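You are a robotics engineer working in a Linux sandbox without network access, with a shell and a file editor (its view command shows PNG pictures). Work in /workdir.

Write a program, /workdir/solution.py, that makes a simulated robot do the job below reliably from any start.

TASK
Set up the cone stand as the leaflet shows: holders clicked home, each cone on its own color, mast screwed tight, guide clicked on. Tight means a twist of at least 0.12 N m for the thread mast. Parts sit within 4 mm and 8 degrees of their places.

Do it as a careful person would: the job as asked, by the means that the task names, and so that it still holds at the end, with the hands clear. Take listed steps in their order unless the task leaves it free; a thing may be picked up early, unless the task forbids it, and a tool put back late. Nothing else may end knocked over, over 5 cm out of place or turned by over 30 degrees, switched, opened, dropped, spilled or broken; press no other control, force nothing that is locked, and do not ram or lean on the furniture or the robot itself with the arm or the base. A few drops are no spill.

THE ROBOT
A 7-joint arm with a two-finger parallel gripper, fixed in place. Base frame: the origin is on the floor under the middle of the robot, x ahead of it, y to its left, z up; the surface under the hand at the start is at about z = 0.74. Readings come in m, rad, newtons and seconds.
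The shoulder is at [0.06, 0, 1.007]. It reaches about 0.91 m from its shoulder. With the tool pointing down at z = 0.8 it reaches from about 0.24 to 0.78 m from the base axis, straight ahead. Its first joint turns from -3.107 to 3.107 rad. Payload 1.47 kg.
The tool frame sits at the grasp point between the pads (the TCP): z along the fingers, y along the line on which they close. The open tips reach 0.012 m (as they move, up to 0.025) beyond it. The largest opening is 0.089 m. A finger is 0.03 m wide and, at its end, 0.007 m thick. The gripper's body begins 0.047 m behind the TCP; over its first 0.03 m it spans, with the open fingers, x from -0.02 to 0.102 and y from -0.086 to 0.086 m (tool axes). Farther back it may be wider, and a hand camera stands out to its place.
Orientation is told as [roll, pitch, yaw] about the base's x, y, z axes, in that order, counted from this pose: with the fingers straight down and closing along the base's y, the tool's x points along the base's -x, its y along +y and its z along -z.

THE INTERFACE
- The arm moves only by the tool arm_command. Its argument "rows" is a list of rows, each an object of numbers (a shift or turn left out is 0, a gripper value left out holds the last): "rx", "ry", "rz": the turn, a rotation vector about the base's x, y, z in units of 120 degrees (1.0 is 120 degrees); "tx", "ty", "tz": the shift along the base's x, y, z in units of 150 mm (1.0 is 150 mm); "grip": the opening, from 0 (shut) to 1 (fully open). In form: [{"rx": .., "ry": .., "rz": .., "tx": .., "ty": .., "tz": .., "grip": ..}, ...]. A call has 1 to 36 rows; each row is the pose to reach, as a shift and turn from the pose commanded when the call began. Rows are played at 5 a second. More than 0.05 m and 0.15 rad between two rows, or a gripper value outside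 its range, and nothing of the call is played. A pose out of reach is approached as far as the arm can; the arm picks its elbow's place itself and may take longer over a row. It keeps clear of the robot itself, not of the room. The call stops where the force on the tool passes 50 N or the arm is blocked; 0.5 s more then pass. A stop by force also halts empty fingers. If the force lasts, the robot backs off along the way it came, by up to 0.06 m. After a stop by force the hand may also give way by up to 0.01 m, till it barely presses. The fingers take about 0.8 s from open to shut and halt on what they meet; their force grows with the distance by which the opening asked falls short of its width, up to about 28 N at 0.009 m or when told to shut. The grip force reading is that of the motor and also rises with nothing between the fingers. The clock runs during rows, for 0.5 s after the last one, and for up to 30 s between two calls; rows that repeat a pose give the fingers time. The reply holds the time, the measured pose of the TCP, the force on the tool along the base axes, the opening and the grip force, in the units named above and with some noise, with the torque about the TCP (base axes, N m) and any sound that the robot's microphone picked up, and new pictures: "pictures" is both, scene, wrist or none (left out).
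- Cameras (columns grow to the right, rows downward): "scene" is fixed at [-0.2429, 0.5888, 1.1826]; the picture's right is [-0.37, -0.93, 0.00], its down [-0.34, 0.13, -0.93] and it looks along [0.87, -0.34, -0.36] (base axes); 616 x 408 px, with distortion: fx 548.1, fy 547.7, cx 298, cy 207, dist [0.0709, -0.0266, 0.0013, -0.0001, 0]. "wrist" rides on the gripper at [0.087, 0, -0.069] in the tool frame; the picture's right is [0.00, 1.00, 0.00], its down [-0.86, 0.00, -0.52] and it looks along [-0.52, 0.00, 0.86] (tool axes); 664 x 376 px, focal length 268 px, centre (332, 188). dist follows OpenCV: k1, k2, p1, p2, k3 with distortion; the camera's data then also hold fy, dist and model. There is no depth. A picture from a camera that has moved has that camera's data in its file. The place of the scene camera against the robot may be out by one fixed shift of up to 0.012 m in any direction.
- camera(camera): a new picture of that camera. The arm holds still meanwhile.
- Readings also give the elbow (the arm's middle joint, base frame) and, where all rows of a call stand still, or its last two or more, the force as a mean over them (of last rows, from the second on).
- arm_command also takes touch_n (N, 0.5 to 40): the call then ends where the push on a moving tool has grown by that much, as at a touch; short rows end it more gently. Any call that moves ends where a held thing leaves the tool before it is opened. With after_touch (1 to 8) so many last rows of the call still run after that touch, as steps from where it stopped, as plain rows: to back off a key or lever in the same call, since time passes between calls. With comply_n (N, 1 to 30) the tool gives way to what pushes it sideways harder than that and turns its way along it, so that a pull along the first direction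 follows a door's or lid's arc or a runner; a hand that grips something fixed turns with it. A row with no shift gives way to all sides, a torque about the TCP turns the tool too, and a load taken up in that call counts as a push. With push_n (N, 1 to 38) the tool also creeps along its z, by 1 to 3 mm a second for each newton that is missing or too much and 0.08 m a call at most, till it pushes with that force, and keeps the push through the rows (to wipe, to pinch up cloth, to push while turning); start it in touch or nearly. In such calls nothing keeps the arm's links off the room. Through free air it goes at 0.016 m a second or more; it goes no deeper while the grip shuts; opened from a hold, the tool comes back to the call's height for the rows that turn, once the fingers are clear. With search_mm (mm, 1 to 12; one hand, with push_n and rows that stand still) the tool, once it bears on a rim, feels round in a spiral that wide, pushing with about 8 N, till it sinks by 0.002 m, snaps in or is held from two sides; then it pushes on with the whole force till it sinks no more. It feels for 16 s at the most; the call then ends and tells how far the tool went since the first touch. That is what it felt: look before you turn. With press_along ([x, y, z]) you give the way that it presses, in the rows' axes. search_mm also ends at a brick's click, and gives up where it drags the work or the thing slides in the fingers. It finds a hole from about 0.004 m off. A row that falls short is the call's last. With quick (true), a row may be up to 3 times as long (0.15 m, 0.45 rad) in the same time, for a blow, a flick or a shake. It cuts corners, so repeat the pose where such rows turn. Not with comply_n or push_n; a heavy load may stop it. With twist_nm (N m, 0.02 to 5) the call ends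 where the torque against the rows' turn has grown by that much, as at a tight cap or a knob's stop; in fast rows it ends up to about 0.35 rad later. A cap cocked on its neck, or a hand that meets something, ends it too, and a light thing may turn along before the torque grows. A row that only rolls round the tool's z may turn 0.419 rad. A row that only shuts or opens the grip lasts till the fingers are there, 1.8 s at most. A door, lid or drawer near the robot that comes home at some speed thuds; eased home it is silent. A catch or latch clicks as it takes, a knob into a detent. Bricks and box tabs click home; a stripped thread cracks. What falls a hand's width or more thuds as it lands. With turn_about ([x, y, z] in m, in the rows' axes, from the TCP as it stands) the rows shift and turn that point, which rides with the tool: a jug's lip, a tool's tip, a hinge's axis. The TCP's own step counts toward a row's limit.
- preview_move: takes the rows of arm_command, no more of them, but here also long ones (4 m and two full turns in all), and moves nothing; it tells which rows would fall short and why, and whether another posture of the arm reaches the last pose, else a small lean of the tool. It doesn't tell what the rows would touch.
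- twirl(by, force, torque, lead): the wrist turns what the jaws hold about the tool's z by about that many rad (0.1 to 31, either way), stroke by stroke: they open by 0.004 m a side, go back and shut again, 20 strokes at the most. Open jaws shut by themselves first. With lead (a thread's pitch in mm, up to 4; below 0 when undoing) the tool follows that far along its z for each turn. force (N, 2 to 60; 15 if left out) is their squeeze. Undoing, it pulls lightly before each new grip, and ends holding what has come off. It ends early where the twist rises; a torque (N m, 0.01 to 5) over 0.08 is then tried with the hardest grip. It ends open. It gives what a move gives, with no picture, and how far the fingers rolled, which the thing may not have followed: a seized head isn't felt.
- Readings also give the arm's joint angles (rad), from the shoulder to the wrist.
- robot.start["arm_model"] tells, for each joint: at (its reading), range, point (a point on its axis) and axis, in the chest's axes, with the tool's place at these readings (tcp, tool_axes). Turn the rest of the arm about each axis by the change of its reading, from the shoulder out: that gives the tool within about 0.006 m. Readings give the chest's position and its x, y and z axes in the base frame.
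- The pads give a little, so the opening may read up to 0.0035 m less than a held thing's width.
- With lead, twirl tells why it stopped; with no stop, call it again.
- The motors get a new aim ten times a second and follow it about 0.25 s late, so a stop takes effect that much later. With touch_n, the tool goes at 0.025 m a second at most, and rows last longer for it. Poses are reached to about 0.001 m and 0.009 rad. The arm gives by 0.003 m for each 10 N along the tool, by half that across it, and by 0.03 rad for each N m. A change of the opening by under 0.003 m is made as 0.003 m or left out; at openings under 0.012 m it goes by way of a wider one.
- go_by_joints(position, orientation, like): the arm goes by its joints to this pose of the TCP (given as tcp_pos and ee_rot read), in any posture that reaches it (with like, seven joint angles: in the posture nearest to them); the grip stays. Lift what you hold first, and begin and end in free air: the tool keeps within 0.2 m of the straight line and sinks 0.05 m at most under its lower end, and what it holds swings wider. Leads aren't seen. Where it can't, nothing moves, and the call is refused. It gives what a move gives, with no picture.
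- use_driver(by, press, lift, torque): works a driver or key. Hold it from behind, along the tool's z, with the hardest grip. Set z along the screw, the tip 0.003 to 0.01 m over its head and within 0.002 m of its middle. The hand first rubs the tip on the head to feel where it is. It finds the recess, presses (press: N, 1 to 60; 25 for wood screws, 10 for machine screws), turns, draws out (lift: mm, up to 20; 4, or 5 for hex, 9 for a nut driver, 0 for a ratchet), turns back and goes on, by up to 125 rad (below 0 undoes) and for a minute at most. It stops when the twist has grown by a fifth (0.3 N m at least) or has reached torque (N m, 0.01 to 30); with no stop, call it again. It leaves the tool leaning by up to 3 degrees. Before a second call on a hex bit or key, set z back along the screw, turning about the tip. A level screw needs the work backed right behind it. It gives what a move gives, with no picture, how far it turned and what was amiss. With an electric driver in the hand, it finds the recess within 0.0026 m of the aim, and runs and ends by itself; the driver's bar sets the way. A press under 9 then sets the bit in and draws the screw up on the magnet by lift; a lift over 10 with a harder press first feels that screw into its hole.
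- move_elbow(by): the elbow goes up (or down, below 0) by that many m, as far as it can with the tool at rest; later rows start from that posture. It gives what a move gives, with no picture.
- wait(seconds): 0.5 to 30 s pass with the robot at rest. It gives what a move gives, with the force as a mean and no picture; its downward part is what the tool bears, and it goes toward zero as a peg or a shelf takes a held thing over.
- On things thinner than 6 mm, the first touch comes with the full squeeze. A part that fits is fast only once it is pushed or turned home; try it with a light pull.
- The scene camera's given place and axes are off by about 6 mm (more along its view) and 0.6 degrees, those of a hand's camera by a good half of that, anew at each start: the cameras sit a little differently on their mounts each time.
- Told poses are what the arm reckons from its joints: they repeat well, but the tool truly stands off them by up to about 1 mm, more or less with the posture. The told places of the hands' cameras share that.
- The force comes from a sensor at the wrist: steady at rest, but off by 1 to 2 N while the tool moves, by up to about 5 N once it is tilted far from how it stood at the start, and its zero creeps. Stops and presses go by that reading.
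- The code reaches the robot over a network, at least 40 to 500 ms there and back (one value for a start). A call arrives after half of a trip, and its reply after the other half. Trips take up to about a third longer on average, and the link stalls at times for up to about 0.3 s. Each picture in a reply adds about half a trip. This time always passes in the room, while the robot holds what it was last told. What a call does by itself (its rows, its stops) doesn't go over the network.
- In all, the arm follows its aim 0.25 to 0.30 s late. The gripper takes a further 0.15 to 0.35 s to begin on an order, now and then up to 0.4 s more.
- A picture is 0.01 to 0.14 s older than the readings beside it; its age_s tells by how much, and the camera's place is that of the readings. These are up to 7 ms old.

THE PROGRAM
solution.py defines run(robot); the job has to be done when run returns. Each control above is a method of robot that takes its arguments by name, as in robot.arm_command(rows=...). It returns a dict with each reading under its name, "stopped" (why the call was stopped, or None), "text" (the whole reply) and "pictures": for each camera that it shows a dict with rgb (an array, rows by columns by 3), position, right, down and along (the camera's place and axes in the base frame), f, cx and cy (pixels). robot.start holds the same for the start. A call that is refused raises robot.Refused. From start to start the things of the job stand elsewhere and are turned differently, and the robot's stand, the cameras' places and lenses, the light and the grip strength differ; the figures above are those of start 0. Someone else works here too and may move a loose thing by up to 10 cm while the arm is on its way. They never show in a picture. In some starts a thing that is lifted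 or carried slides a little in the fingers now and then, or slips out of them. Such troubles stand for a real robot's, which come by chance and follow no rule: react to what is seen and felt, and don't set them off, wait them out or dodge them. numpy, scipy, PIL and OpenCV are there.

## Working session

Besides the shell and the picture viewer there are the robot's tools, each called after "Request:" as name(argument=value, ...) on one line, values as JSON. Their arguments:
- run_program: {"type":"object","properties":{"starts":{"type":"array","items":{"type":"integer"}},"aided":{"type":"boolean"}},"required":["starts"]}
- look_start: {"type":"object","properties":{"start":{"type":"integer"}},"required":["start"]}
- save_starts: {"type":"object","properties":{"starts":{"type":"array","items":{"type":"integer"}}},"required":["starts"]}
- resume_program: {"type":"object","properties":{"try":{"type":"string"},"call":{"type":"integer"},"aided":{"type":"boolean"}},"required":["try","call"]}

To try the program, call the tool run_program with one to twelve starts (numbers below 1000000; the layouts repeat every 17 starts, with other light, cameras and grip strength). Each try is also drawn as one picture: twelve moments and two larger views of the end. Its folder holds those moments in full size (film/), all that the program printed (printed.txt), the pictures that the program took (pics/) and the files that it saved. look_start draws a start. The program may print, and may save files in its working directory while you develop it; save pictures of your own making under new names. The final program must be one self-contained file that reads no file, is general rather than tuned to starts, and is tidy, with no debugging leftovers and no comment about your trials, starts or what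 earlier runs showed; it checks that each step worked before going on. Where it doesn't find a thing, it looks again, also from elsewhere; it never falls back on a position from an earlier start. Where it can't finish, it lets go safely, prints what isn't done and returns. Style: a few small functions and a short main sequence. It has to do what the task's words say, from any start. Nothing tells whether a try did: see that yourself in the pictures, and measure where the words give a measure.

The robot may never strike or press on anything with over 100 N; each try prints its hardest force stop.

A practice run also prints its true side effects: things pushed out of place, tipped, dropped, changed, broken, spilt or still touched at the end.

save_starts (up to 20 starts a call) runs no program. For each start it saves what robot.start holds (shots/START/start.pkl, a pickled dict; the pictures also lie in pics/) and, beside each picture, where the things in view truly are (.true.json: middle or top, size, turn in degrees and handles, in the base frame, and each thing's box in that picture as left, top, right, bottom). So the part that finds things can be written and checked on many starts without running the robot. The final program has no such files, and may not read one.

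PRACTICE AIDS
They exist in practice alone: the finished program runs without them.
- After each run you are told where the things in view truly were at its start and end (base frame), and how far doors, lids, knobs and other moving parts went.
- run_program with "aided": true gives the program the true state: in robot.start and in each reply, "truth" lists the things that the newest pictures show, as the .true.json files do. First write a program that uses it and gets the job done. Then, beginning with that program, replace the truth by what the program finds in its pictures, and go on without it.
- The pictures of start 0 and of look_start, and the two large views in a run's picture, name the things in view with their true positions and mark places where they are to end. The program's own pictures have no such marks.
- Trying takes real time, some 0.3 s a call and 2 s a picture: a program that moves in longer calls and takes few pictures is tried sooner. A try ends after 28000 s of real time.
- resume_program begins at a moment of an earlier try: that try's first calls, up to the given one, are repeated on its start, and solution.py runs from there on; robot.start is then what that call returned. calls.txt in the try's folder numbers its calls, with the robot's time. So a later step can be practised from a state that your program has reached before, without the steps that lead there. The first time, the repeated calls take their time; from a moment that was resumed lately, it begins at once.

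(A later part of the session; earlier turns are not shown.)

```bash
cd /workdir/dev; cat consts.txt; cat p2.py
```

```text
SEATS = {"mast": .0005, "guide": .1655}
SHAPE_TINTS = {"mast": "dark", "guide": "dark", "holder": "pale"}
LEAST_QUALITY = {"cone": .55, "mast": .45, "guide": .55, "holder": .55}
SAFE_HEIGHT = 1.08
# Distance from the shoulder, angle from the base's direction and lean of the hand for each view.
SURVEY = [(.42, 0, .3), (.36, -.5, .35), (.54, -.55, .4), (.7, -.35, .45), (.66, -.1, .95), (.68, 0, .45),
          (.66, .1, .95), (.7, .35, .45), (.54, .55, .4), (.36, .5, .35)]
ROUTES = sorted(itertools.product((0, .025, .05, .08, .11, .15, .2), (0, .06, -.05, .14)), key=lambda way: way[0] + abs(way[1]))
STEPS = [(kind, colour) for kind in ("holder", "cone") for colour in COLOURS] + [("mast", None), ("guide", None)]
ON_TABLE = .005, .005, .001, .01, .01, .3
IN_HAND = .004, .0007, .004, .015, .08, .015
PRESS_FORCE, MAST_TORQUE = 37, .2
# Height of the pads' middle on the part, its width there, the least height of the fingertips
# over the ground, and the hand's leans in degrees to choose from.
Grip = collections.namedtuple("Grip", "height width floor leans")
GRIPS = {"holder": Grip(.016, .032, .003, (0, 12)), "cone": Grip(.058, .049, .003, (0, 12, 24)),
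         "mast": Grip(.133, .0215, .003, (0, 12, 24, 32)), "guide": Grip(.021, .017, .007, (0, 10, 18))}
PLAY = .014
# Height over its seat at which a part's foot meets what it goes onto.
ENTRY = {"holder": PIN, "cone": .04, "mast": BOSS, "guide": .014}
TOLERANCE = {"holder": .001, "cone": .003, "mast": .0004, "guide": .0006}
AROUND = np.radians(np.arange(0, 360, 15))
TIPPING_LEAN = np.radians(60)
SLIDES = sorted(itertools.product((0, .006, -.005, .012), (0, .15, -.15)), key=lambda way: abs(way[0]) + abs(way[1]) / 20)
PECKS = [(0, 0, 0), (0, 0, 0)] + [(radius * np.cos(way), radius * np.sin(way), 0)
                                  for radius in (.0012, .0024) for way in np.arange(6) * np.pi / 3]


# ---------------------------------------------------------------- the arm

class Arm:
    """The arm, its hand and wrist camera, and the thing that the hand holds."""

    def __init__(self, robot):
        self.robot, self.mount, self.held, self.taken_at = robot, np.zeros(6), None, None
        self.read(robot.start)

    @property
    def pos(self):
        return self.pose[0]

    @property
    def axes(self):
        return self.pose[1]

    def read(self, reply):
        pose = np.array(reply["tcp_pos"]), Rotation.from_euler("xyz", reply["ee_rot"]).as_matrix() @ TOOL_DOWN
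        if self.held:
            moved = carried(self.held, self.pose, pose)
            self.held.foot, self.held.axes = moved.foot, moved.axes
        self.reply, self.pose, self.opening = reply, pose, reply["grip_width"]

    def call(self, control, **arguments):
        try:
            self.read(getattr(self.robot, control)(**arguments))
        except self.robot.Refused as refusal:
            raise Trouble(f"a move was refused: {refusal}") from None
        if self.held and (self.opening < .004 or "left" in (self.reply["stopped"] or "")):
            lost, self.held = self.held, None
            raise Trouble(f"the {lost} is no longer in the hand")
        return self.reply

    def rows(self, poses):
        values = [np.r_[(pos - self.pos) / .15, Rotation.from_matrix(axes @ self.axes.T).as_rotvec() / np.radians(120)]
                  for pos, axes in poses]
        return [dict(zip(("tx", "ty", "tz", "rx", "ry", "rz"), row.tolist())) for row in values]

    def can_follow(self, poses):
        picked = [poses[k] for k in np.unique(np.linspace(0, len(poses) - 1, 24).astype(int))]
        return "fall short" not in self.robot.preview_move(rows=self.rows(picked))["text"]

    def follow(self, poses):
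        """Goes through closely spaced poses in free air."""
        for first in range(0, len(poses), 25):
            part = poses[first:first + 25]
            self.call("arm_command", rows=self.rows(part + part[-1:] * 2))
            if self.reply["stopped"] or np.linalg.norm(self.pos - part[-1][0]) > .012:
                raise Trouble(f"the arm did not arrive ({self.reply['stopped']})")

    def move(self, pos, axes=None):
        self.follow(line(self.pose, (pos, self.axes if axes is None else axes), .015))

    def lift(self, height):
        self.move(in_reach(self.pos + height * UP, self.axes))

    def feel(self, pos, force, stride=.004):
        """Goes straight towards `pos`; tells whether a touch ended the move."""
        poses = line(self.pose, (pos, self.axes), max(stride, np.linalg.norm(pos - self.pos) / 33))
        return bool(self.call("arm_command", rows=self.rows(poses + poses[-1:]), touch_n=force)["stopped"])

    def press(self, **options):
        """Pushes straight down with a firm force; tells whether a click was heard."""
        reply = self.call("arm_command", rows=[{}] * 8, push_n=PRESS_FORCE, press_along=[0, 0, -1], **options)
        return any(word in str(reply.get("heard")) for word in ("snap", "click"))

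    def grip(self, opening):
        self.call("arm_command", rows=[{"grip": min(opening / .089, 1.)}] * 2)

    def jump(self, pos, axes):
        """Goes by the joints, high over the table, into the plain posture with the elbow up."""
        angles = Rotation.from_matrix(axes @ TOOL_DOWN.T).as_euler("xyz")
        self.call("go_by_joints", position=pos.tolist(), orientation=angles.tolist(),
                  like=[float(bearing(pos - SHOULDER)), .2, 0, 1.7, 0, 1., 0])

    def look(self):
        picture = self.call("arm_command", rows=[{}], pictures="wrist")["pictures"]["wrist"]
        return View(picture, self.mount, self.pos + corners(hand_boxes(self.opening)[:5]) @ self.axes.T)


def carried(thing, start, end):
    """Where a thing gets to that rides with the tool from one pose to another."""
    twist = end[1] @ start[1].T
    return Thing(thing.kind, end[0] + twist @ (thing.foot - start[0]), twist @ thing.axes, thing.tint)


def corners(boxes):
    return boxes[:, list(itertools.product((0, 1), repeat=3)), [0, 1, 2]]


def line(start, end, stride):
    """Evenly spaced poses after `start` and up to `end`."""
    shift, twist = end[0] - start[0], Rotation.from_matrix(end[1] @ start[1].T).as_rotvec()
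    count = int(max(np.linalg.norm(shift) / stride, np.linalg.norm(twist) / .11)) + 1
    return [(start[0] + share * shift, turn(share * twist) @ start[1]) for share in np.arange(1, count + 1) / count]


def outward(pos):
    return heading(bearing(pos - SHOULDER))


def wrist_place(pos, axes):
    return pos - .247 * axes[:, 2] - .076 * unit(outward(pos) - (outward(pos) @ axes[:, 2]) * axes[:, 2])


def spare_reach(pos, axes):
    return .641 - np.linalg.norm(wrist_place(pos, axes) - SHOULDER)


def in_reach(pos, axes):
    """The place, drawn towards the robot as far as the arm needs."""
    for _ in range(3):
        pos = pos + min(spare_reach(pos, axes), 0) * outward(pos)
    return pos


def hand_yaw(pos, axes):
    """The camera's side, counted from straight out; the last joint cannot pass half a turn."""
    return wrap(bearing(axes[:, 1]) + np.pi / 2 - bearing(pos - SHOULDER))


def route(start, end, rise, bend):
    """Poses that go up, round the robot (bent towards it by `bend`) and down."""
    radii, bearings, yaws, tilts = [], [], [], []
    for pos, axes in start, end:
        radii.append(np.linalg.norm((pos - SHOULDER)[:2]))
        bearings.append(bearing(pos - SHOULDER))
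        yaws.append(bearings[-1] + hand_yaw(pos, axes))
        tilts.append(turn(-yaws[-1] * UP) @ axes)
    twist = Rotation.from_matrix(tilts[1] @ tilts[0].T).as_rotvec()
    height = max(start[0][2], end[0][2]) + rise
    count = int(max((np.linalg.norm((end[0] - start[0])[:2]) + 2 * abs(bend)) / .026,
                    np.hypot(np.ptp(yaws), np.linalg.norm(twist)) / .105)) + 1
    across = []
    for share in np.arange(count + 1) / count:
        radius, side, yaw = (first + share * (last - first) for first, last in (radii, bearings, yaws))
        pos = SHOULDER + (radius - bend * np.sin(np.pi * share)) * heading(side) + (height - SHOULDER[2]) * UP
        axes = turn(yaw * UP) @ turn(share * twist) @ tilts[0]
        across.append((in_reach(pos, axes), axes))
    legs = line(start, across[0], .025), [pose for pair in zip(across, across[1:]) for pose in line(*pair, .035)], line(across[-1], end, .025)
    return legs[0] + legs[0][-1:] + legs[1] + legs[1][-1:] + legs[2]


def box_gap(points, boxes):
    outside = np.maximum(np.maximum(boxes[:, :1] - points, points - boxes[:, 1:]), 0)
    return np.sqrt((outside ** 2).sum(2).min(initial=1.))


def clearance(pose, opening, cloud, floor, held=None):
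    """The least distance from the hand, the wrist and a held thing to the points and the table."""
    pos, axes = pose
    boxes, wrist = hand_boxes(opening), wrist_place(pos, axes)
    local = (cloud - pos) @ axes
    gaps = [box_gap(local[(local[:, 2] < .06) & (np.abs(local[:, :2]).max(1) < .15)], boxes),
            np.linalg.norm(cloud - wrist, axis=1).min() - .055, wrist[2] - .05 - floor,
            (corners(boxes[4:]) @ axes[2]).min() + pos[2] - floor]
    if held:
        skin = held.shape.skin
        gaps.append(box_gap((cloud - held.foot) @ held.axes, np.array([[skin.min(0), skin.max(0)]])))
    return min(gaps)


def awkwardness(pose, opening, cloud, floor, held=None):
    """A cost for working in this pose; infinite where it cannot be done."""
    spare, yaw = spare_reach(*pose), abs(hand_yaw(*pose))
    if spare < 0 or yaw > 2.85 or np.linalg.norm((wrist_place(*pose) - SHOULDER)[:2]) < .165:
        return np.inf
    gap = clearance(pose, opening, cloud, floor, held)
    if gap < .003:
        return np.inf
    return (max(.018 - gap, 0) / .008) ** 2 + (max(.04 - spare, 0) / .03) ** 2 + .12 * yaw ** 2


def travel(arm, table, goal):
    """Takes the lowest way to a pose that keeps clear of everything known."""
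    cloud, options = table.cloud(arm.held), []
    for rise, bend in ROUTES:
        poses = route(arm.pose, goal, rise, bend)
        gaps = np.array([clearance(pose, arm.opening, cloud, table.height, arm.held and carried(arm.held, arm.pose, pose))
                         for pose in [arm.pose] + poses])
        risk = np.sum(np.maximum(min(.022, max(gaps[0], gaps[-1])) - gaps, 0) ** 2) * 1e4
        if gaps.min() > min(.003, gaps[0] - 1e-4):
            options.append((risk + 4 * (rise + abs(bend)), poses))
            if options[-1][0] < 4 * (rise + abs(bend)) + .2 and arm.can_follow(poses):
                return arm.follow(poses)
    for _, poses in sorted(options, key=lambda option: option[0])[:8]:
        if arm.can_follow(poses):
            return arm.follow(poses)
    raise Trouble("no clear way was found")


# ---------------------------------------------------------------- the table

class Table:
    """What is known of the table: the base, the loose parts, the obstacles and the work done."""

    def __init__(self):
        self.height, self.base, self.colours, self.leaflet, self.block = TABLE_GUESS, None, None, None, None
        self.loose, self.spots, self.doubtful, self.known_ground = [], [], [], np.zeros((0, 3))
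        self.seated, self.fast = set(), set()

    def seat(self, kind, colour=None):
        """A part as it sits when it is in its place on the base."""
        place = PINS[self.colours.index(colour)] if colour else SEATS[kind] * UP
        return Thing(kind, self.base.at(place), self.base.axes, colour if kind == "cone" else SHAPE_TINTS[kind])

    def things(self, but=None):
        things = self.loose + [self.seat(*step) for step in STEPS if step in self.seated] + [self.block] * bool(self.block)
        return [thing for thing in things if not but or thing.kind != but.kind or np.linalg.norm(thing.key - but.key) > .015]

    def ground(self, points):
        on_base = np.abs((points - self.base.foot) @ self.base.axes)[..., :2].max(-1) < PLATE_HALF
        return self.height + PLATE * on_base

    def cloud(self, but=None):
        """Points on everything that the hand must not touch."""
        parts = [thing.at(thing.shape.skin) for thing in self.things(but)]
        if self.base:
            ticks = np.linspace(-PLATE_HALF, PLATE_HALF, 20)
            parts.append(self.base.at(np.array(list(itertools.product(ticks, ticks, [0])))))
            parts += [self.base.at(circle(radius, height)[0] + middle) for middle, radius, height in
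                      [(pin, .003, PIN) for pin in PINS] + [(pin, .003, PIN / 2) for pin in PINS] + [(0, .0116, BOSS)]]
        if self.leaflet is not None:
            parts.append(self.leaflet.reshape(-1, 3))
        return np.concatenate(parts + [SHOULDER[None]])


def survey_pose(radius, side, lean):
    return SHOULDER + radius * heading(np.float64(side)) + .053 * UP, hand(side, lean)


def rise_clear(arm):
    """Brings the empty hand up over everything, with the arm in its plain posture."""
    arm.lift(max(SAFE_HEIGHT - arm.pos[2], .001))
    arm.jump(*survey_pose(.48, bearing(arm.pos - SHOULDER), .55))


def within(points, others):
    """Which points lie inside the outline of the others, seen from above."""
    hull = cv2.convexHull(others[:, :2].astype("f4"))[:, 0]
    return Delaunay(hull).find_simplex(points[:, :2]) >= 0


def sight_base(arm, table):
    """Looks round until the base shows, and returns its direction."""
    ahead = bearing(arm.pos - SHOULDER)
    for swing in 0, .6, -.6, 1.2, -1.2, 1.8, -1.8:
        travel(arm, table, survey_pose(.48, np.clip(ahead + swing, -1.6, 1.6), .55))
        base, _ = find_base([arm.look()], table.height + PLATE)
        if base:
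            return bearing(base.foot - SHOULDER)
    raise Trouble("the base was not found")


def calibrate(arm, table, views):
    """Corrects the camera's mount from views of the base with the hand turned four ways."""
    side = bearing(table.base.foot - SHOULDER)
    close = []
    for yaw in -2.3, -.77, .77, 2.3:
        axes = hand(side + yaw)
        travel(arm, table, (in_reach(table.base.foot + .225 * UP, axes), axes))
        close.append(arm.look())
    shares = fit(table.base, views + close, [.01, .01, .005, 0, 0, .1], reaches=(10, 8, 6, 4, 3, 2, 2, 1.5), mount_spread=.004)
    if len(shares) < 4 or np.median(shares) < .6:
        arm.mount[:] = 0
        raise Trouble("the base could not be measured")
    table.height = table.base.foot[2] - PLATE
    return close


def quality(shares):
    return sum(shares[:3]) / (len(shares[:3]) + .3)


def find_loose(table, views, kind, tint, count, cells):
    """Adds up to `count` things of one kind to the table's loose ones."""
    known, found = table.things(), []
    for _, thing in guesses(kind, tint, views, cells, 4 + 4 * count):
        shares = fit(thing, views, ON_TABLE, others=known, reaches=(3, 3, 2, 1.5, 1.5))
        found.append((quality(shares) - .15 * any(np.linalg.norm(thing.key - key) < .02 for key in table.doubtful), thing))
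    for score, thing in sorted(found, key=lambda pair: -pair[0]):
        if count and score > LEAST_QUALITY[kind] and all(
                np.linalg.norm(thing.key - other.key) > .026 for other in table.things() if other.kind != "block"):
            table.loose.append(thing)
            count -= 1
            if kind == "mast" and thing.upright:
                table.block = Thing("block", np.r_[thing.foot[:2], table.height])


def sits(table, views, kind, colour=None):
    """Whether the pictures show that part in its place on the base."""
    seat, part = table.seat(kind, colour), table.seat(kind, colour)
    shares = fit(part, views, [.001, .001, .004, .02, .02, 0], others=table.things(but=seat), reaches=(4, 3, 2, 1.5, 1.5))
    return quality(shares) > LEAST_QUALITY[kind] and np.linalg.norm(part.foot - seat.foot) < .009


def review(table, views):
    """Brings the known parts up to date and drops those that are no longer there."""
    for step in STEPS:
        if step[0] != "holder" or ("cone", step[1]) not in table.seated:
            if sits(table, views, *step):
                table.seated.add(step)
            else:
                table.seated.discard(step)
                table.fast.discard(step)
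    table.loose = [thing for thing in table.loose if quality(
        fit(thing, views, ON_TABLE, others=table.things(), reaches=(4, 3, 2, 1.5, 1.5))) > LEAST_QUALITY[thing.kind] + .1]


def survey(arm, table, shift):
    """Looks the whole table over and finds the base, the parts, the leaflet and the bare spots."""
    rise_clear(arm)
    arm.grip(0)
    side, views = sight_base(arm, table) + shift, []
    for radius, swing, lean in SURVEY:
        travel(arm, table, survey_pose(radius, side + swing, lean))
        views.append(arm.look())
    base, colours = find_base(views, table.height + PLATE)
    if base is None:
        raise Trouble("the base was not found")
    table.base, table.colours = base, colours
    if not arm.mount.any():
        views += calibrate(arm, table, views)
    base.foot[2] = table.height + PLATE
    fit(base, views, [.005, .005, 0, 0, 0, .1], others=table.things())
    if table.leaflet is None:
        table.leaflet = find_leaflet(views, table.height)
    review(table, views)
    cells = table_grid(.004).reshape(-1, 3)
    cells = cells[np.abs(np.linalg.norm((cells - SHOULDER)[:, :2], axis=1) - .54) < .34]
    cells[:, 2] = table.ground(cells)
    if table.leaflet is not None:
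        cells = cells[~within(cells, table.leaflet.reshape(-1, 3))]
    bare = bare_radius(views, cells)
    for kind, tint in [("cone", colour) for colour in COLOURS] + list(SHAPE_TINTS.items()):
        count = (4 if kind == "holder" else 1) - sum((thing.kind, thing.tint) == (kind, tint) for thing in table.things())
        if count > 0:
            find_loose(table, views, kind, tint, count, cells[bare < .025])
    table.known_ground = np.concatenate([table.known_ground, table.cloud()[table.cloud()[:, 2] < table.height + .02]])
    roomy = (bare > .028) & within(cells, table.known_ground) & (np.round(cells[:, :2] / .004) % 4 == 0).all(1)
    table.spots = list(zip(cells[roomy], bare[roomy]))
```

```bash
cd /workdir/dev; cat p3.py; cat wrap.py; cat build.py; cat ../solution.py; cat show.sh
```

```text
# ---------------------------------------------------------------- taking and putting down

def span(thing, axes):
    """How wide a thing is between the fingers."""
    return thing.shape.heights[-1] + .002 if abs(thing.axis @ axes[:, 1]) > .7 else GRIPS[thing.kind].width


def grasp(table, thing, yaw, lean):
    """The tool's pose for taking a thing; for a lying one the yaw counts from its length."""
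    grip = GRIPS[thing.kind]
    axes = hand(yaw + (bearing(thing.axis) if thing.lying else 0), lean)
    height = grip.height if span(thing, axes) == grip.width else thing.shape.heights[-1] / 2
    pos = thing.foot + height * thing.axis - .012 * axes[:, 2]
    lowest = pos[2] + (corners(hand_boxes(grip.width)[:2]) @ axes[2]).min()
    return pos + max(table.ground(thing.key) + grip.floor - lowest, 0) * UP, axes


def grasp_cost(table, thing, option, cloud):
    pos, axes = grasp(table, thing, *option)
    if spare_reach(pos + .05 * UP, axes) < 0:
        return np.inf
    return awkwardness((pos, axes), span(thing, axes) + PLAY, cloud, table.height)


def placing(thing, pose, foot, spin=0.):
    """The tool's pose that holds the thing upright with its foot there."""
    twist = turn(spin * UP) @ righting(thing.axis)
    return foot + twist @ (pose[0] - thing.foot), twist @ pose[1]


def best_placing(table, thing, pose, seat):
    """The cost and the spin of the handiest way to hold the thing over its seat."""
    cloud, costs = table.cloud(thing), []
    for spin in AROUND:
        pos, axes = placing(thing, pose, seat.foot + .004 * UP, spin)
        if spare_reach(pos + (ENTRY[thing.kind] + .02) * UP, axes) >= 0:
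            near = cloud[cloud[:, 2] > table.height + PLATE + .002] if thing.kind == "holder" else cloud
            costs.append((awkwardness((pos, axes), GRIPS[thing.kind].width + PLAY, near, table.height), spin))
    return min(costs, default=(np.inf, 0.))


def plan_grasp(table, thing, seat):
    """The cost, yaw and lean of the best grasp from which the thing can go straight to its seat."""
    cloud, plans = table.cloud(thing), []
    yaws, leans = (AROUND, GRIPS[thing.kind].leans) if thing.upright else ([0.], (-20, -10, 0))
    for lean in np.radians(leans):
        cost, yaw = min((grasp_cost(table, thing, (yaw, lean), cloud), yaw) for yaw in yaws)
        if cost < np.inf:
            cost += best_placing(table, thing, grasp(table, thing, yaw, lean), seat)[0] + 3 * lean
        plans.append((cost, yaw, lean))
    return min(plans)


def plan_tipping(table, thing, cloud):
    """The cost, yaw and lean of the best grasp for tipping the thing onto another face."""
    yaws = [0.] if thing.lying else AROUND
    return min((grasp_cost(table, thing, (yaw, lean), cloud) + extra, yaw, lean)
               for yaw in yaws for lean, extra in ((-.35, 0), (-.23, 1)))


def spot_it(arm, table, thing):
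    """Measures a thing anew from close by."""
    view = arm.look()
    shares = fit(thing, [view], ON_TABLE, others=table.things(thing), reaches=(10, 7, 5, 3, 2, 1.5, 1.5))
    if quality(shares) < LEAST_QUALITY[thing.kind] - .1:
        if thing in table.loose:
            table.loose.remove(thing)
            table.doubtful.append(thing.key)
        raise Trouble(f"the {thing} is not where it was")


def reach_for(arm, table, thing, option):
    """Brings the open fingers round a thing, checking its place on the way."""
    if max(abs(arm.reply["joint angles"][2]), abs(arm.reply["joint angles"][4]) / 2) > .9:
        rise_clear(arm)
    pos, axes = grasp(table, thing, *option)
    arm.grip(span(thing, axes) + PLAY)
    travel(arm, table, (in_reach(pos + .075 * UP, axes), axes))
    spot_it(arm, table, thing)
    pos, axes = grasp(table, thing, *option)
    arm.move(in_reach(pos + .06 * UP, axes), axes)
    if arm.feel(pos, 5) and arm.pos[2] > pos[2] + .003:
        raise Trouble(f"the hand touched something on its way to the {thing}")


def take(arm, table, thing, option):
    reach_for(arm, table, thing, option)
    arm.grip(0)
    if not -.005 < arm.opening - span(thing, arm.axes) < .008:
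        raise Trouble(f"the fingers did not close on the {thing}")
    across = arm.axes[:, 1]
    table.spots += [(np.r_[thing.key[:2], table.height], .036)] * bool(table.ground(thing.key) == table.height and thing.kind != "mast")
    crosswise = thing.axis @ across
    square = unit(crosswise * across if abs(crosswise) > .7 else thing.axis - crosswise * across)
    middle = thing.foot + (thing.shape.heights[-1] / 2 if abs(crosswise) > .7 else GRIPS[thing.kind].height) * thing.axis
    twist = turn(np.cross(thing.axis, square))
    thing.foot, thing.axes = middle + twist @ (thing.foot - middle) + ((arm.pos - middle) @ across) * across, twist @ thing.axes
    arm.held, arm.taken_at = thing, arm.pose
    arm.lift(.05)


def measure_held(arm, view):
    """Finds how the held thing sits in the fingers."""
    thing, tries = arm.held, []
    for slide, swing in SLIDES:
        twist = turn(swing * arm.axes[:, 1])
        trial = Thing(thing.kind, arm.pos + twist @ (thing.foot - arm.pos) - slide * UP, twist @ thing.axes, thing.tint)
        tries.append((quality(fit(trial, [view], IN_HAND, arm.axes, reaches=(9, 6, 4, 3, 2, 1.5, 1.5))), trial))
        if tries[-1][0] > .62:
            break
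    score, best = max(tries, key=lambda pair: pair[0])
    if score < .3:
        raise Trouble(f"the {thing} cannot be made out in the hand")
    thing.foot, thing.axes = best.foot, best.axes


def let_go(arm):
    """Opens the fingers and draws the hand up and back."""
    arm.held = None
    arm.grip(arm.opening + PLAY)
    arm.move(in_reach(arm.pos + .07 * unit(UP - arm.axes[:, 2]), arm.axes))


def resting(thing, ground):
    """The thing as it will settle on its lowest point when it is let go."""
    tilt, height = min(thing.shape.rests, key=lambda rest: abs(np.cos(np.radians(rest[0])) - thing.axis[2]))
    way = bearing(thing.axis)
    axes = tipped(way, np.radians(tilt))
    twist = axes @ tipped(way, np.arccos(np.clip(thing.axis[2], -1, 1))).T
    skin = thing.at(thing.shape.skin)
    lowest = skin[skin[:, 2].argmin()]
    return Thing(thing.kind, np.r_[(lowest + twist @ (thing.foot - lowest))[:2], ground + height], axes, thing.tint)


def height_over(ground, pose, thing):
    """How far the lowest point of the fingers and the held thing is over the ground."""
    tips = pose[0] + corners(hand_boxes(GRIPS[thing.kind].width)[:2]).reshape(-1, 3) @ pose[1].T
    return min(tips[:, 2].min(), thing.at(thing.shape.skin)[:, 2].min()) - ground


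def plan_setting_down(table, thing, pose, lean):
    """The cost and the pose for setting the thing down on a bare spot, handy for the next grasp."""
    cloud, plans = table.cloud(thing), [(np.inf, None)]
    for yaw in AROUND:
        level = np.zeros(3), hand(yaw, lean)
        held = carried(thing, pose, level)
        rest = resting(held, 0.)
        size = np.linalg.norm((rest.at(rest.shape.skin) - rest.key)[:, :2], axis=1).max()
        offset = np.r_[-rest.key[:2], -height_over(0., level, held)]
        for spot, room in table.spots:
            goal = spot + offset, level[1]
            if room < size + .008 or abs(hand_yaw(*goal)) > (1.7 if lean > .6 else 2.6):
                continue
            after = Thing(thing.kind, rest.foot + spot - rest.key * (1, 1, 0), rest.axes)
            if spare_reach(spot + .12 * UP, TOOL_DOWN) < .01 or np.linalg.norm(cloud - after.key, axis=1).min() < size + .015:
                continue
            cost = awkwardness(goal, span(thing, pose[1]) + PLAY, cloud, table.height - .01) + 1.5 * np.linalg.norm(goal[0] - pose[0])
            cost += 60 * max(size + .025 - room, 0)
            if cost < min(plans, key=lambda plan: plan[0])[0]:
                plans.append((cost + (0 if after.upright else plan_tipping(table, after, cloud)[0]), goal))
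    return min(plans, key=lambda plan: plan[0])


def turn_over(arm, table, thing):
    """Tips a thing towards standing up or, where the hand cannot get at it so, lays it handier."""
    cloud = table.cloud(thing)
    cost, yaw, lean = plan_tipping(table, thing, cloud)
    end_lean = TIPPING_LEAN
    if cost > 3 and thing.lying:
        yaws = [0, np.pi] + [np.pi / 2, -np.pi / 2] * (thing.kind == "holder")
        other = min((grasp_cost(table, thing, (yaw, lean), cloud) + 3 + abs(lean) + abs(np.sin(yaw)), yaw, lean)
                    for yaw in yaws for lean in (-.35, -.2, 0, .2, .4))
        if other[0] < cost:
            cost, yaw, lean = other
            end_lean = lean
    if cost == np.inf:
        raise Trouble(f"the hand cannot get at the {thing}")
    take(arm, table, thing, (yaw, lean))
    cost, goal = plan_setting_down(table, thing, arm.pose, end_lean)
    if cost == np.inf:
        raise Trouble(f"there is no free spot for the {thing}")
    travel(arm, table, (goal[0] + .03 * UP, goal[1]))
    measure_held(arm, arm.look())
    arm.move(arm.pos - (height_over(table.height, arm.pose, thing) - .01) * UP)
    arm.feel(arm.pos - .014 * UP, 3, .0015)
    rest = resting(thing, table.height)
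    let_go(arm)
    thing.foot, thing.axes = rest.foot, rest.axes


# ---------------------------------------------------------------- the steps

def line_up(arm, table, step, gap, offset=(0, 0, 0)):
    """Holds the part upright `gap` over what it goes onto, going by pictures of both."""
    for _ in range(4):
        view = arm.look()
        measure_held(arm, view)
        shares = fit(table.base, [view], [.003, .003, 0, 0, 0, .03], others=table.things(), reaches=(8, 5, 3, 2, 1.5, 1.5))
        if quality(shares) < .45:
            raise Trouble("the base is not where it was")
        foot = table.seat(*step).foot + (ENTRY[step[0]] + gap) * UP + offset
        miss = foot - arm.held.foot
        arm.move(*(placing(arm.held, arm.pose, foot) if arm.held.axis[2] < np.cos(.025) else (arm.pos + miss,)))
        if np.linalg.norm(miss[:2]) < TOLERANCE[step[0]] and abs(miss[2]) < .01:
            return


def lower(arm, seat, force):
    """Lowers the held part towards its seat until it touches; returns the height that is left."""
    arm.feel(arm.pos + (seat.foot[2] - .002 - arm.held.foot[2]) * UP, force, .002)
    return arm.held.foot[2] - seat.foot[2]


def insert(arm, table, step):
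    """Puts the held part on its seat; tells whether it clicked."""
    kind = step[0]
    for offset in PECKS:
        line_up(arm, table, step, .005, offset)
        seat = table.seat(*step)
        left = lower(arm, seat, 3 if kind == "mast" else 4)
        if kind in ("holder", "guide"):
            clicked = arm.press() if left < ENTRY[kind] - .005 else arm.press(search_mm=4)
            if clicked or arm.held.foot[2] - seat.foot[2] < .005:
                return clicked
        elif left < (ENTRY[kind] - .005 if kind == "mast" else .004):
            return False
        arm.lift(seat.foot[2] + ENTRY[kind] + .005 - arm.held.foot[2])
    raise Trouble(f"the {arm.held} did not go on")


def bring(arm, table, step):
    """Fetches a part and puts it in its place on the base."""
    seat = table.seat(*step)
    parts = [thing for thing in table.loose if (thing.kind, thing.tint) == (seat.kind, seat.tint)]
    if not parts:
        raise Trouble(f"no loose {seat} was found")
    thing = min(parts, key=lambda part: 0 if part.upright else 1 + plan_tipping(table, part, table.cloud(part))[0])
    for _ in range(4):
        if not thing.upright and thing.kind != "mast":
            turn_over(arm, table, thing)
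    cost, *option = plan_grasp(table, thing, seat)
    if cost == np.inf:
        raise Trouble(f"the hand cannot get at the {thing}")
    take(arm, table, thing, option)
    spin = best_placing(table, thing, arm.pose, seat)[1]
    pos, axes = placing(thing, arm.pose, seat.foot + (ENTRY[thing.kind] + .025) * UP, spin)
    travel(arm, table, (in_reach(pos, axes), axes))
    if insert(arm, table, step):
        table.fast.add(step)
    table.loose.remove(thing)
    table.seated.add(step)
    let_go(arm)
    if not sits(table, [arm.look()], *step):
        raise Trouble(f"the {thing} does not show in its place")


def click_home(arm, table, step):
    """Presses a seated part home with the shut fingertips."""
    seat = table.seat(*step)
    top = seat.foot + (seat.shape.heights[-1] + .025) * UP
    cloud = table.cloud(seat)
    axes = min((hand(yaw) for yaw in AROUND), key=lambda axes: awkwardness((top, axes), 0., cloud, table.height))
    arm.grip(0)
    travel(arm, table, (top + .03 * UP, axes))
    arm.feel(top - .003 * UP, 4)
    clicked = arm.press()
    arm.lift(.05)
    if not clicked:
        raise Trouble(f"the {seat} did not click")


def tighten(arm, table):
    """Screws the standing mast down until it stops at the wanted torque."""
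    mast = table.seat("mast")
    mast.foot = mast.foot + .004 * UP
    reach_for(arm, table, mast, (bearing(mast.foot - SHOULDER), 0.))
    stops = 0
    for _ in range(7):
        reply = arm.call("twirl", by=25, force=15, torque=MAST_TORQUE, lead=1.25)
        stops = stops + 1 if "torque asked" in reply["text"] else 0
        if stops == 2:
            break
    let_go(arm)
    if stops < 2:
        raise Trouble("the mast did not get tight")


def assemble(arm, table):
    for step in STEPS:
        if step not in table.seated:
            bring(arm, table, step)
        if step not in table.fast:
            if step[0] == "mast":
                tighten(arm, table)
            elif step[0] != "cone":
                click_home(arm, table, step)
            table.fast.add(step)


def free_hand(arm, table):
    """Puts a held part back where it was taken, and opens the fingers."""
    if arm.held:
        try:
            arm.lift(.04)
            pos, axes = arm.taken_at
            travel(arm, table, (in_reach(pos + .05 * UP, axes), axes))
            arm.feel(pos - .002 * UP, 3)
        except Trouble:
            if arm.held:
                arm.feel(arm.pos - height_over(table.height, arm.pose, arm.held) * UP, 3)
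    if arm.opening > .004:
        let_go(arm)


def run(robot):
    arm, table = Arm(robot), Table()
    for attempt in range(12):
        try:
            if attempt:
                free_hand(arm, table)
            survey(arm, table, (0, .15, -.15, .3, -.3)[attempt % 5])
            assemble(arm, table)
            rise_clear(arm)
            print("The cone stand is set up.")
            return
        except Trouble as trouble:
            print(f"Looking again: {trouble}.")
    print("Not done:", [step for step in STEPS if step not in table.fast])
"""dev wrapper: logs calls, pickles replies"""
import sys,pickle,time,numpy as np,cv2,builtins,traceback
np.set_printoptions(precision=4,suppress=True,linewidth=200)
STD=('time','tcp_pos','ee_rot','ft_force','moment','grip_width','finger_force','joint angles','elbow','chest position','chest axes',"joints allow a turn about the tool's z of")
class Rec:
    def __init__(s,robot):
        s.r=robot; s.start=robot.start; s.Refused=robot.Refused; s.n=0; s.f=open('log.pkl','wb'); s.dbg=open('dbg.txt','w',buffering=1); s.put(('start',{},robot.start)); s.truth={}
    def put(s,x):
        name,k,r=x
        if isinstance(r,dict):
            r=dict(r); r['pictures']={c:{**p,'rgb':cv2.imencode('.png',np.ascontiguousarray(p['rgb']))[1]} for c,p in r.get('pictures',{}).items()}
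        pickle.dump((name,k,r),s.f); s.f.flush()
    def log(s,*a): print(*a,file=s.dbg)
    def __getattr__(s,name):
        def f(**k):
            s.n+=1
            try: r=getattr(s.r,name)(**k)
            except s.Refused as e:
                s.log(s.n,name,'REFUSED',e); s.put((name,k,str(e))); raise
            s.put((name,k,r)); describe(s,name,k,r); return r
        return f
def describe(s,name,k,r):
    who='<'.join(x.name for x in traceback.extract_stack()[::-1] if x.filename.endswith('sol.py') and x.name not in('call','follow','run','<lambda>'))[:44]
    extra=[l[:200] for l in r['text'].split('\n') if l.split(':')[0] not in STD and 'picture' not in l[:12]]
    o={a:b for a,b in k.items() if a not in('rows','position','orientation','like')}
    if name=='preview_move':
        if 'fall short' in r['text']: s.log(s.n,'preview',r['text'][:170])
    elif 'tcp_pos' in r: s.log(s.n,who,len(k.get('rows',[])),o or '','t',r['time'],r['tcp_pos'],'F',r['ft_force'],'w',r['grip_width'],r['finger_force'],'q357',np.round(r['joint angles'],1)[[2,4,6]],*extra)
class Replay:
    class Refused(Exception): pass
    def __init__(s,d,quiet=True):
        s.L=[]; s.n=0; s.quiet=quiet
        with open(d+'/log.pkl','rb') as f:
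            while 1:
                try: s.L.append(pickle.load(f))
                except EOFError: break
        s.start=s.get(0)
    def get(s,i):
        r=s.L[i][2]
        if isinstance(r,dict): r=dict(r); r['pictures']={c:{**p,'rgb':cv2.imdecode(p['rgb'],1)} for c,p in r['pictures'].items()}
        return r
    def log(s,*a): print(*a)
    def __getattr__(s,name):
        def f(**k):
            s.n+=1
            if s.n>=len(s.L) or s.L[s.n][0]!=name: raise SystemExit(f'replay ends at {s.n}')
            r=s.get(s.n)
            if isinstance(r,str): raise s.Refused(r)
            return r
        return f
def instrument(m,rob):
    fit0=m.fit
    def fit(thing,views,*a,**k):
        f0,a0=thing.foot.copy(),thing.axis.copy(); sh=fit0(thing,views,*a,**k)
        who=sys._getframe(1).f_code.co_name
        if who not in('find_loose',): rob.log('    fit',who,thing,thing.foot,'d',((thing.foot-f0)*1000).round(1),'turn %.1f tilt %.1f'%(np.degrees(np.arccos(min(1,a0@thing.axis))),np.degrees(np.arccos(np.clip(thing.axis[2],-1,1)))),np.round(sh[:4],2))
        return sh
    m.fit=fit
    s0=m.survey
    def survey(arm,table,*a):
        t=time.process_time(); ok=s0(arm,table,*a)
        rob.log('  SURVEY',ok,'cpu %.0f'%(time.process_time()-t),'mount',arm.mount,sorted(table.seated,key=str),[(str(t),t.key.round(3).tolist(),int(np.degrees(np.arccos(np.clip(t.axis[2],-1,1))))) for t in table.loose]); return ok
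    m.survey=survey
    def pr(*a): rob.log('  PRINT',*a); builtins.print(f'[{rob.n}]',*a) if isinstance(rob,Rec) else None
    m.print=pr
import os
d='/workdir/dev/'
s=open(d+'p1.py').read().replace('\n\nclass Trouble',open(d+'consts.txt').read()+'\n\nclass Trouble',1)+open(d+'p2.py').read()
if os.path.exists(d+'p3.py'): s+=open(d+'p3.py').read()
open(d+'sol.py','w').write(s)
import os,sys; os.environ['OMP_NUM_THREADS']=os.environ['OPENBLAS_NUM_THREADS']='1'
sys.path.insert(0,'/workdir/dev')
import sol,wrap
def run(robot):
    r=wrap.Rec(robot); wrap.instrument(sol,r)
    p=sol.print; n=[0]
    def pr(*a):
        p(*a); n[0]+=1
        if n[0]>=int(open('/workdir/dev/maxtrouble').read()): raise KeyboardInterrupt
    sol.print=pr
    try: sol.run(r)
    except KeyboardInterrupt: pass
    r.log('cpu',wrap.time.process_time())
#!/bin/bash
# show.sh dir from to
awk -v a=$2 -v b=$3 '/^[0-9]/{n=$1} n>=a&&n<=b' /workdir/runs/$1/dbg.txt | grep -v "^[0-9]* look" | sed -E 's/ mean force: \[[^]]*\]//; s/<bring<assembl?e?//; s/ t [0-9.]+ / /' | cut -c1-${4:-230}
```

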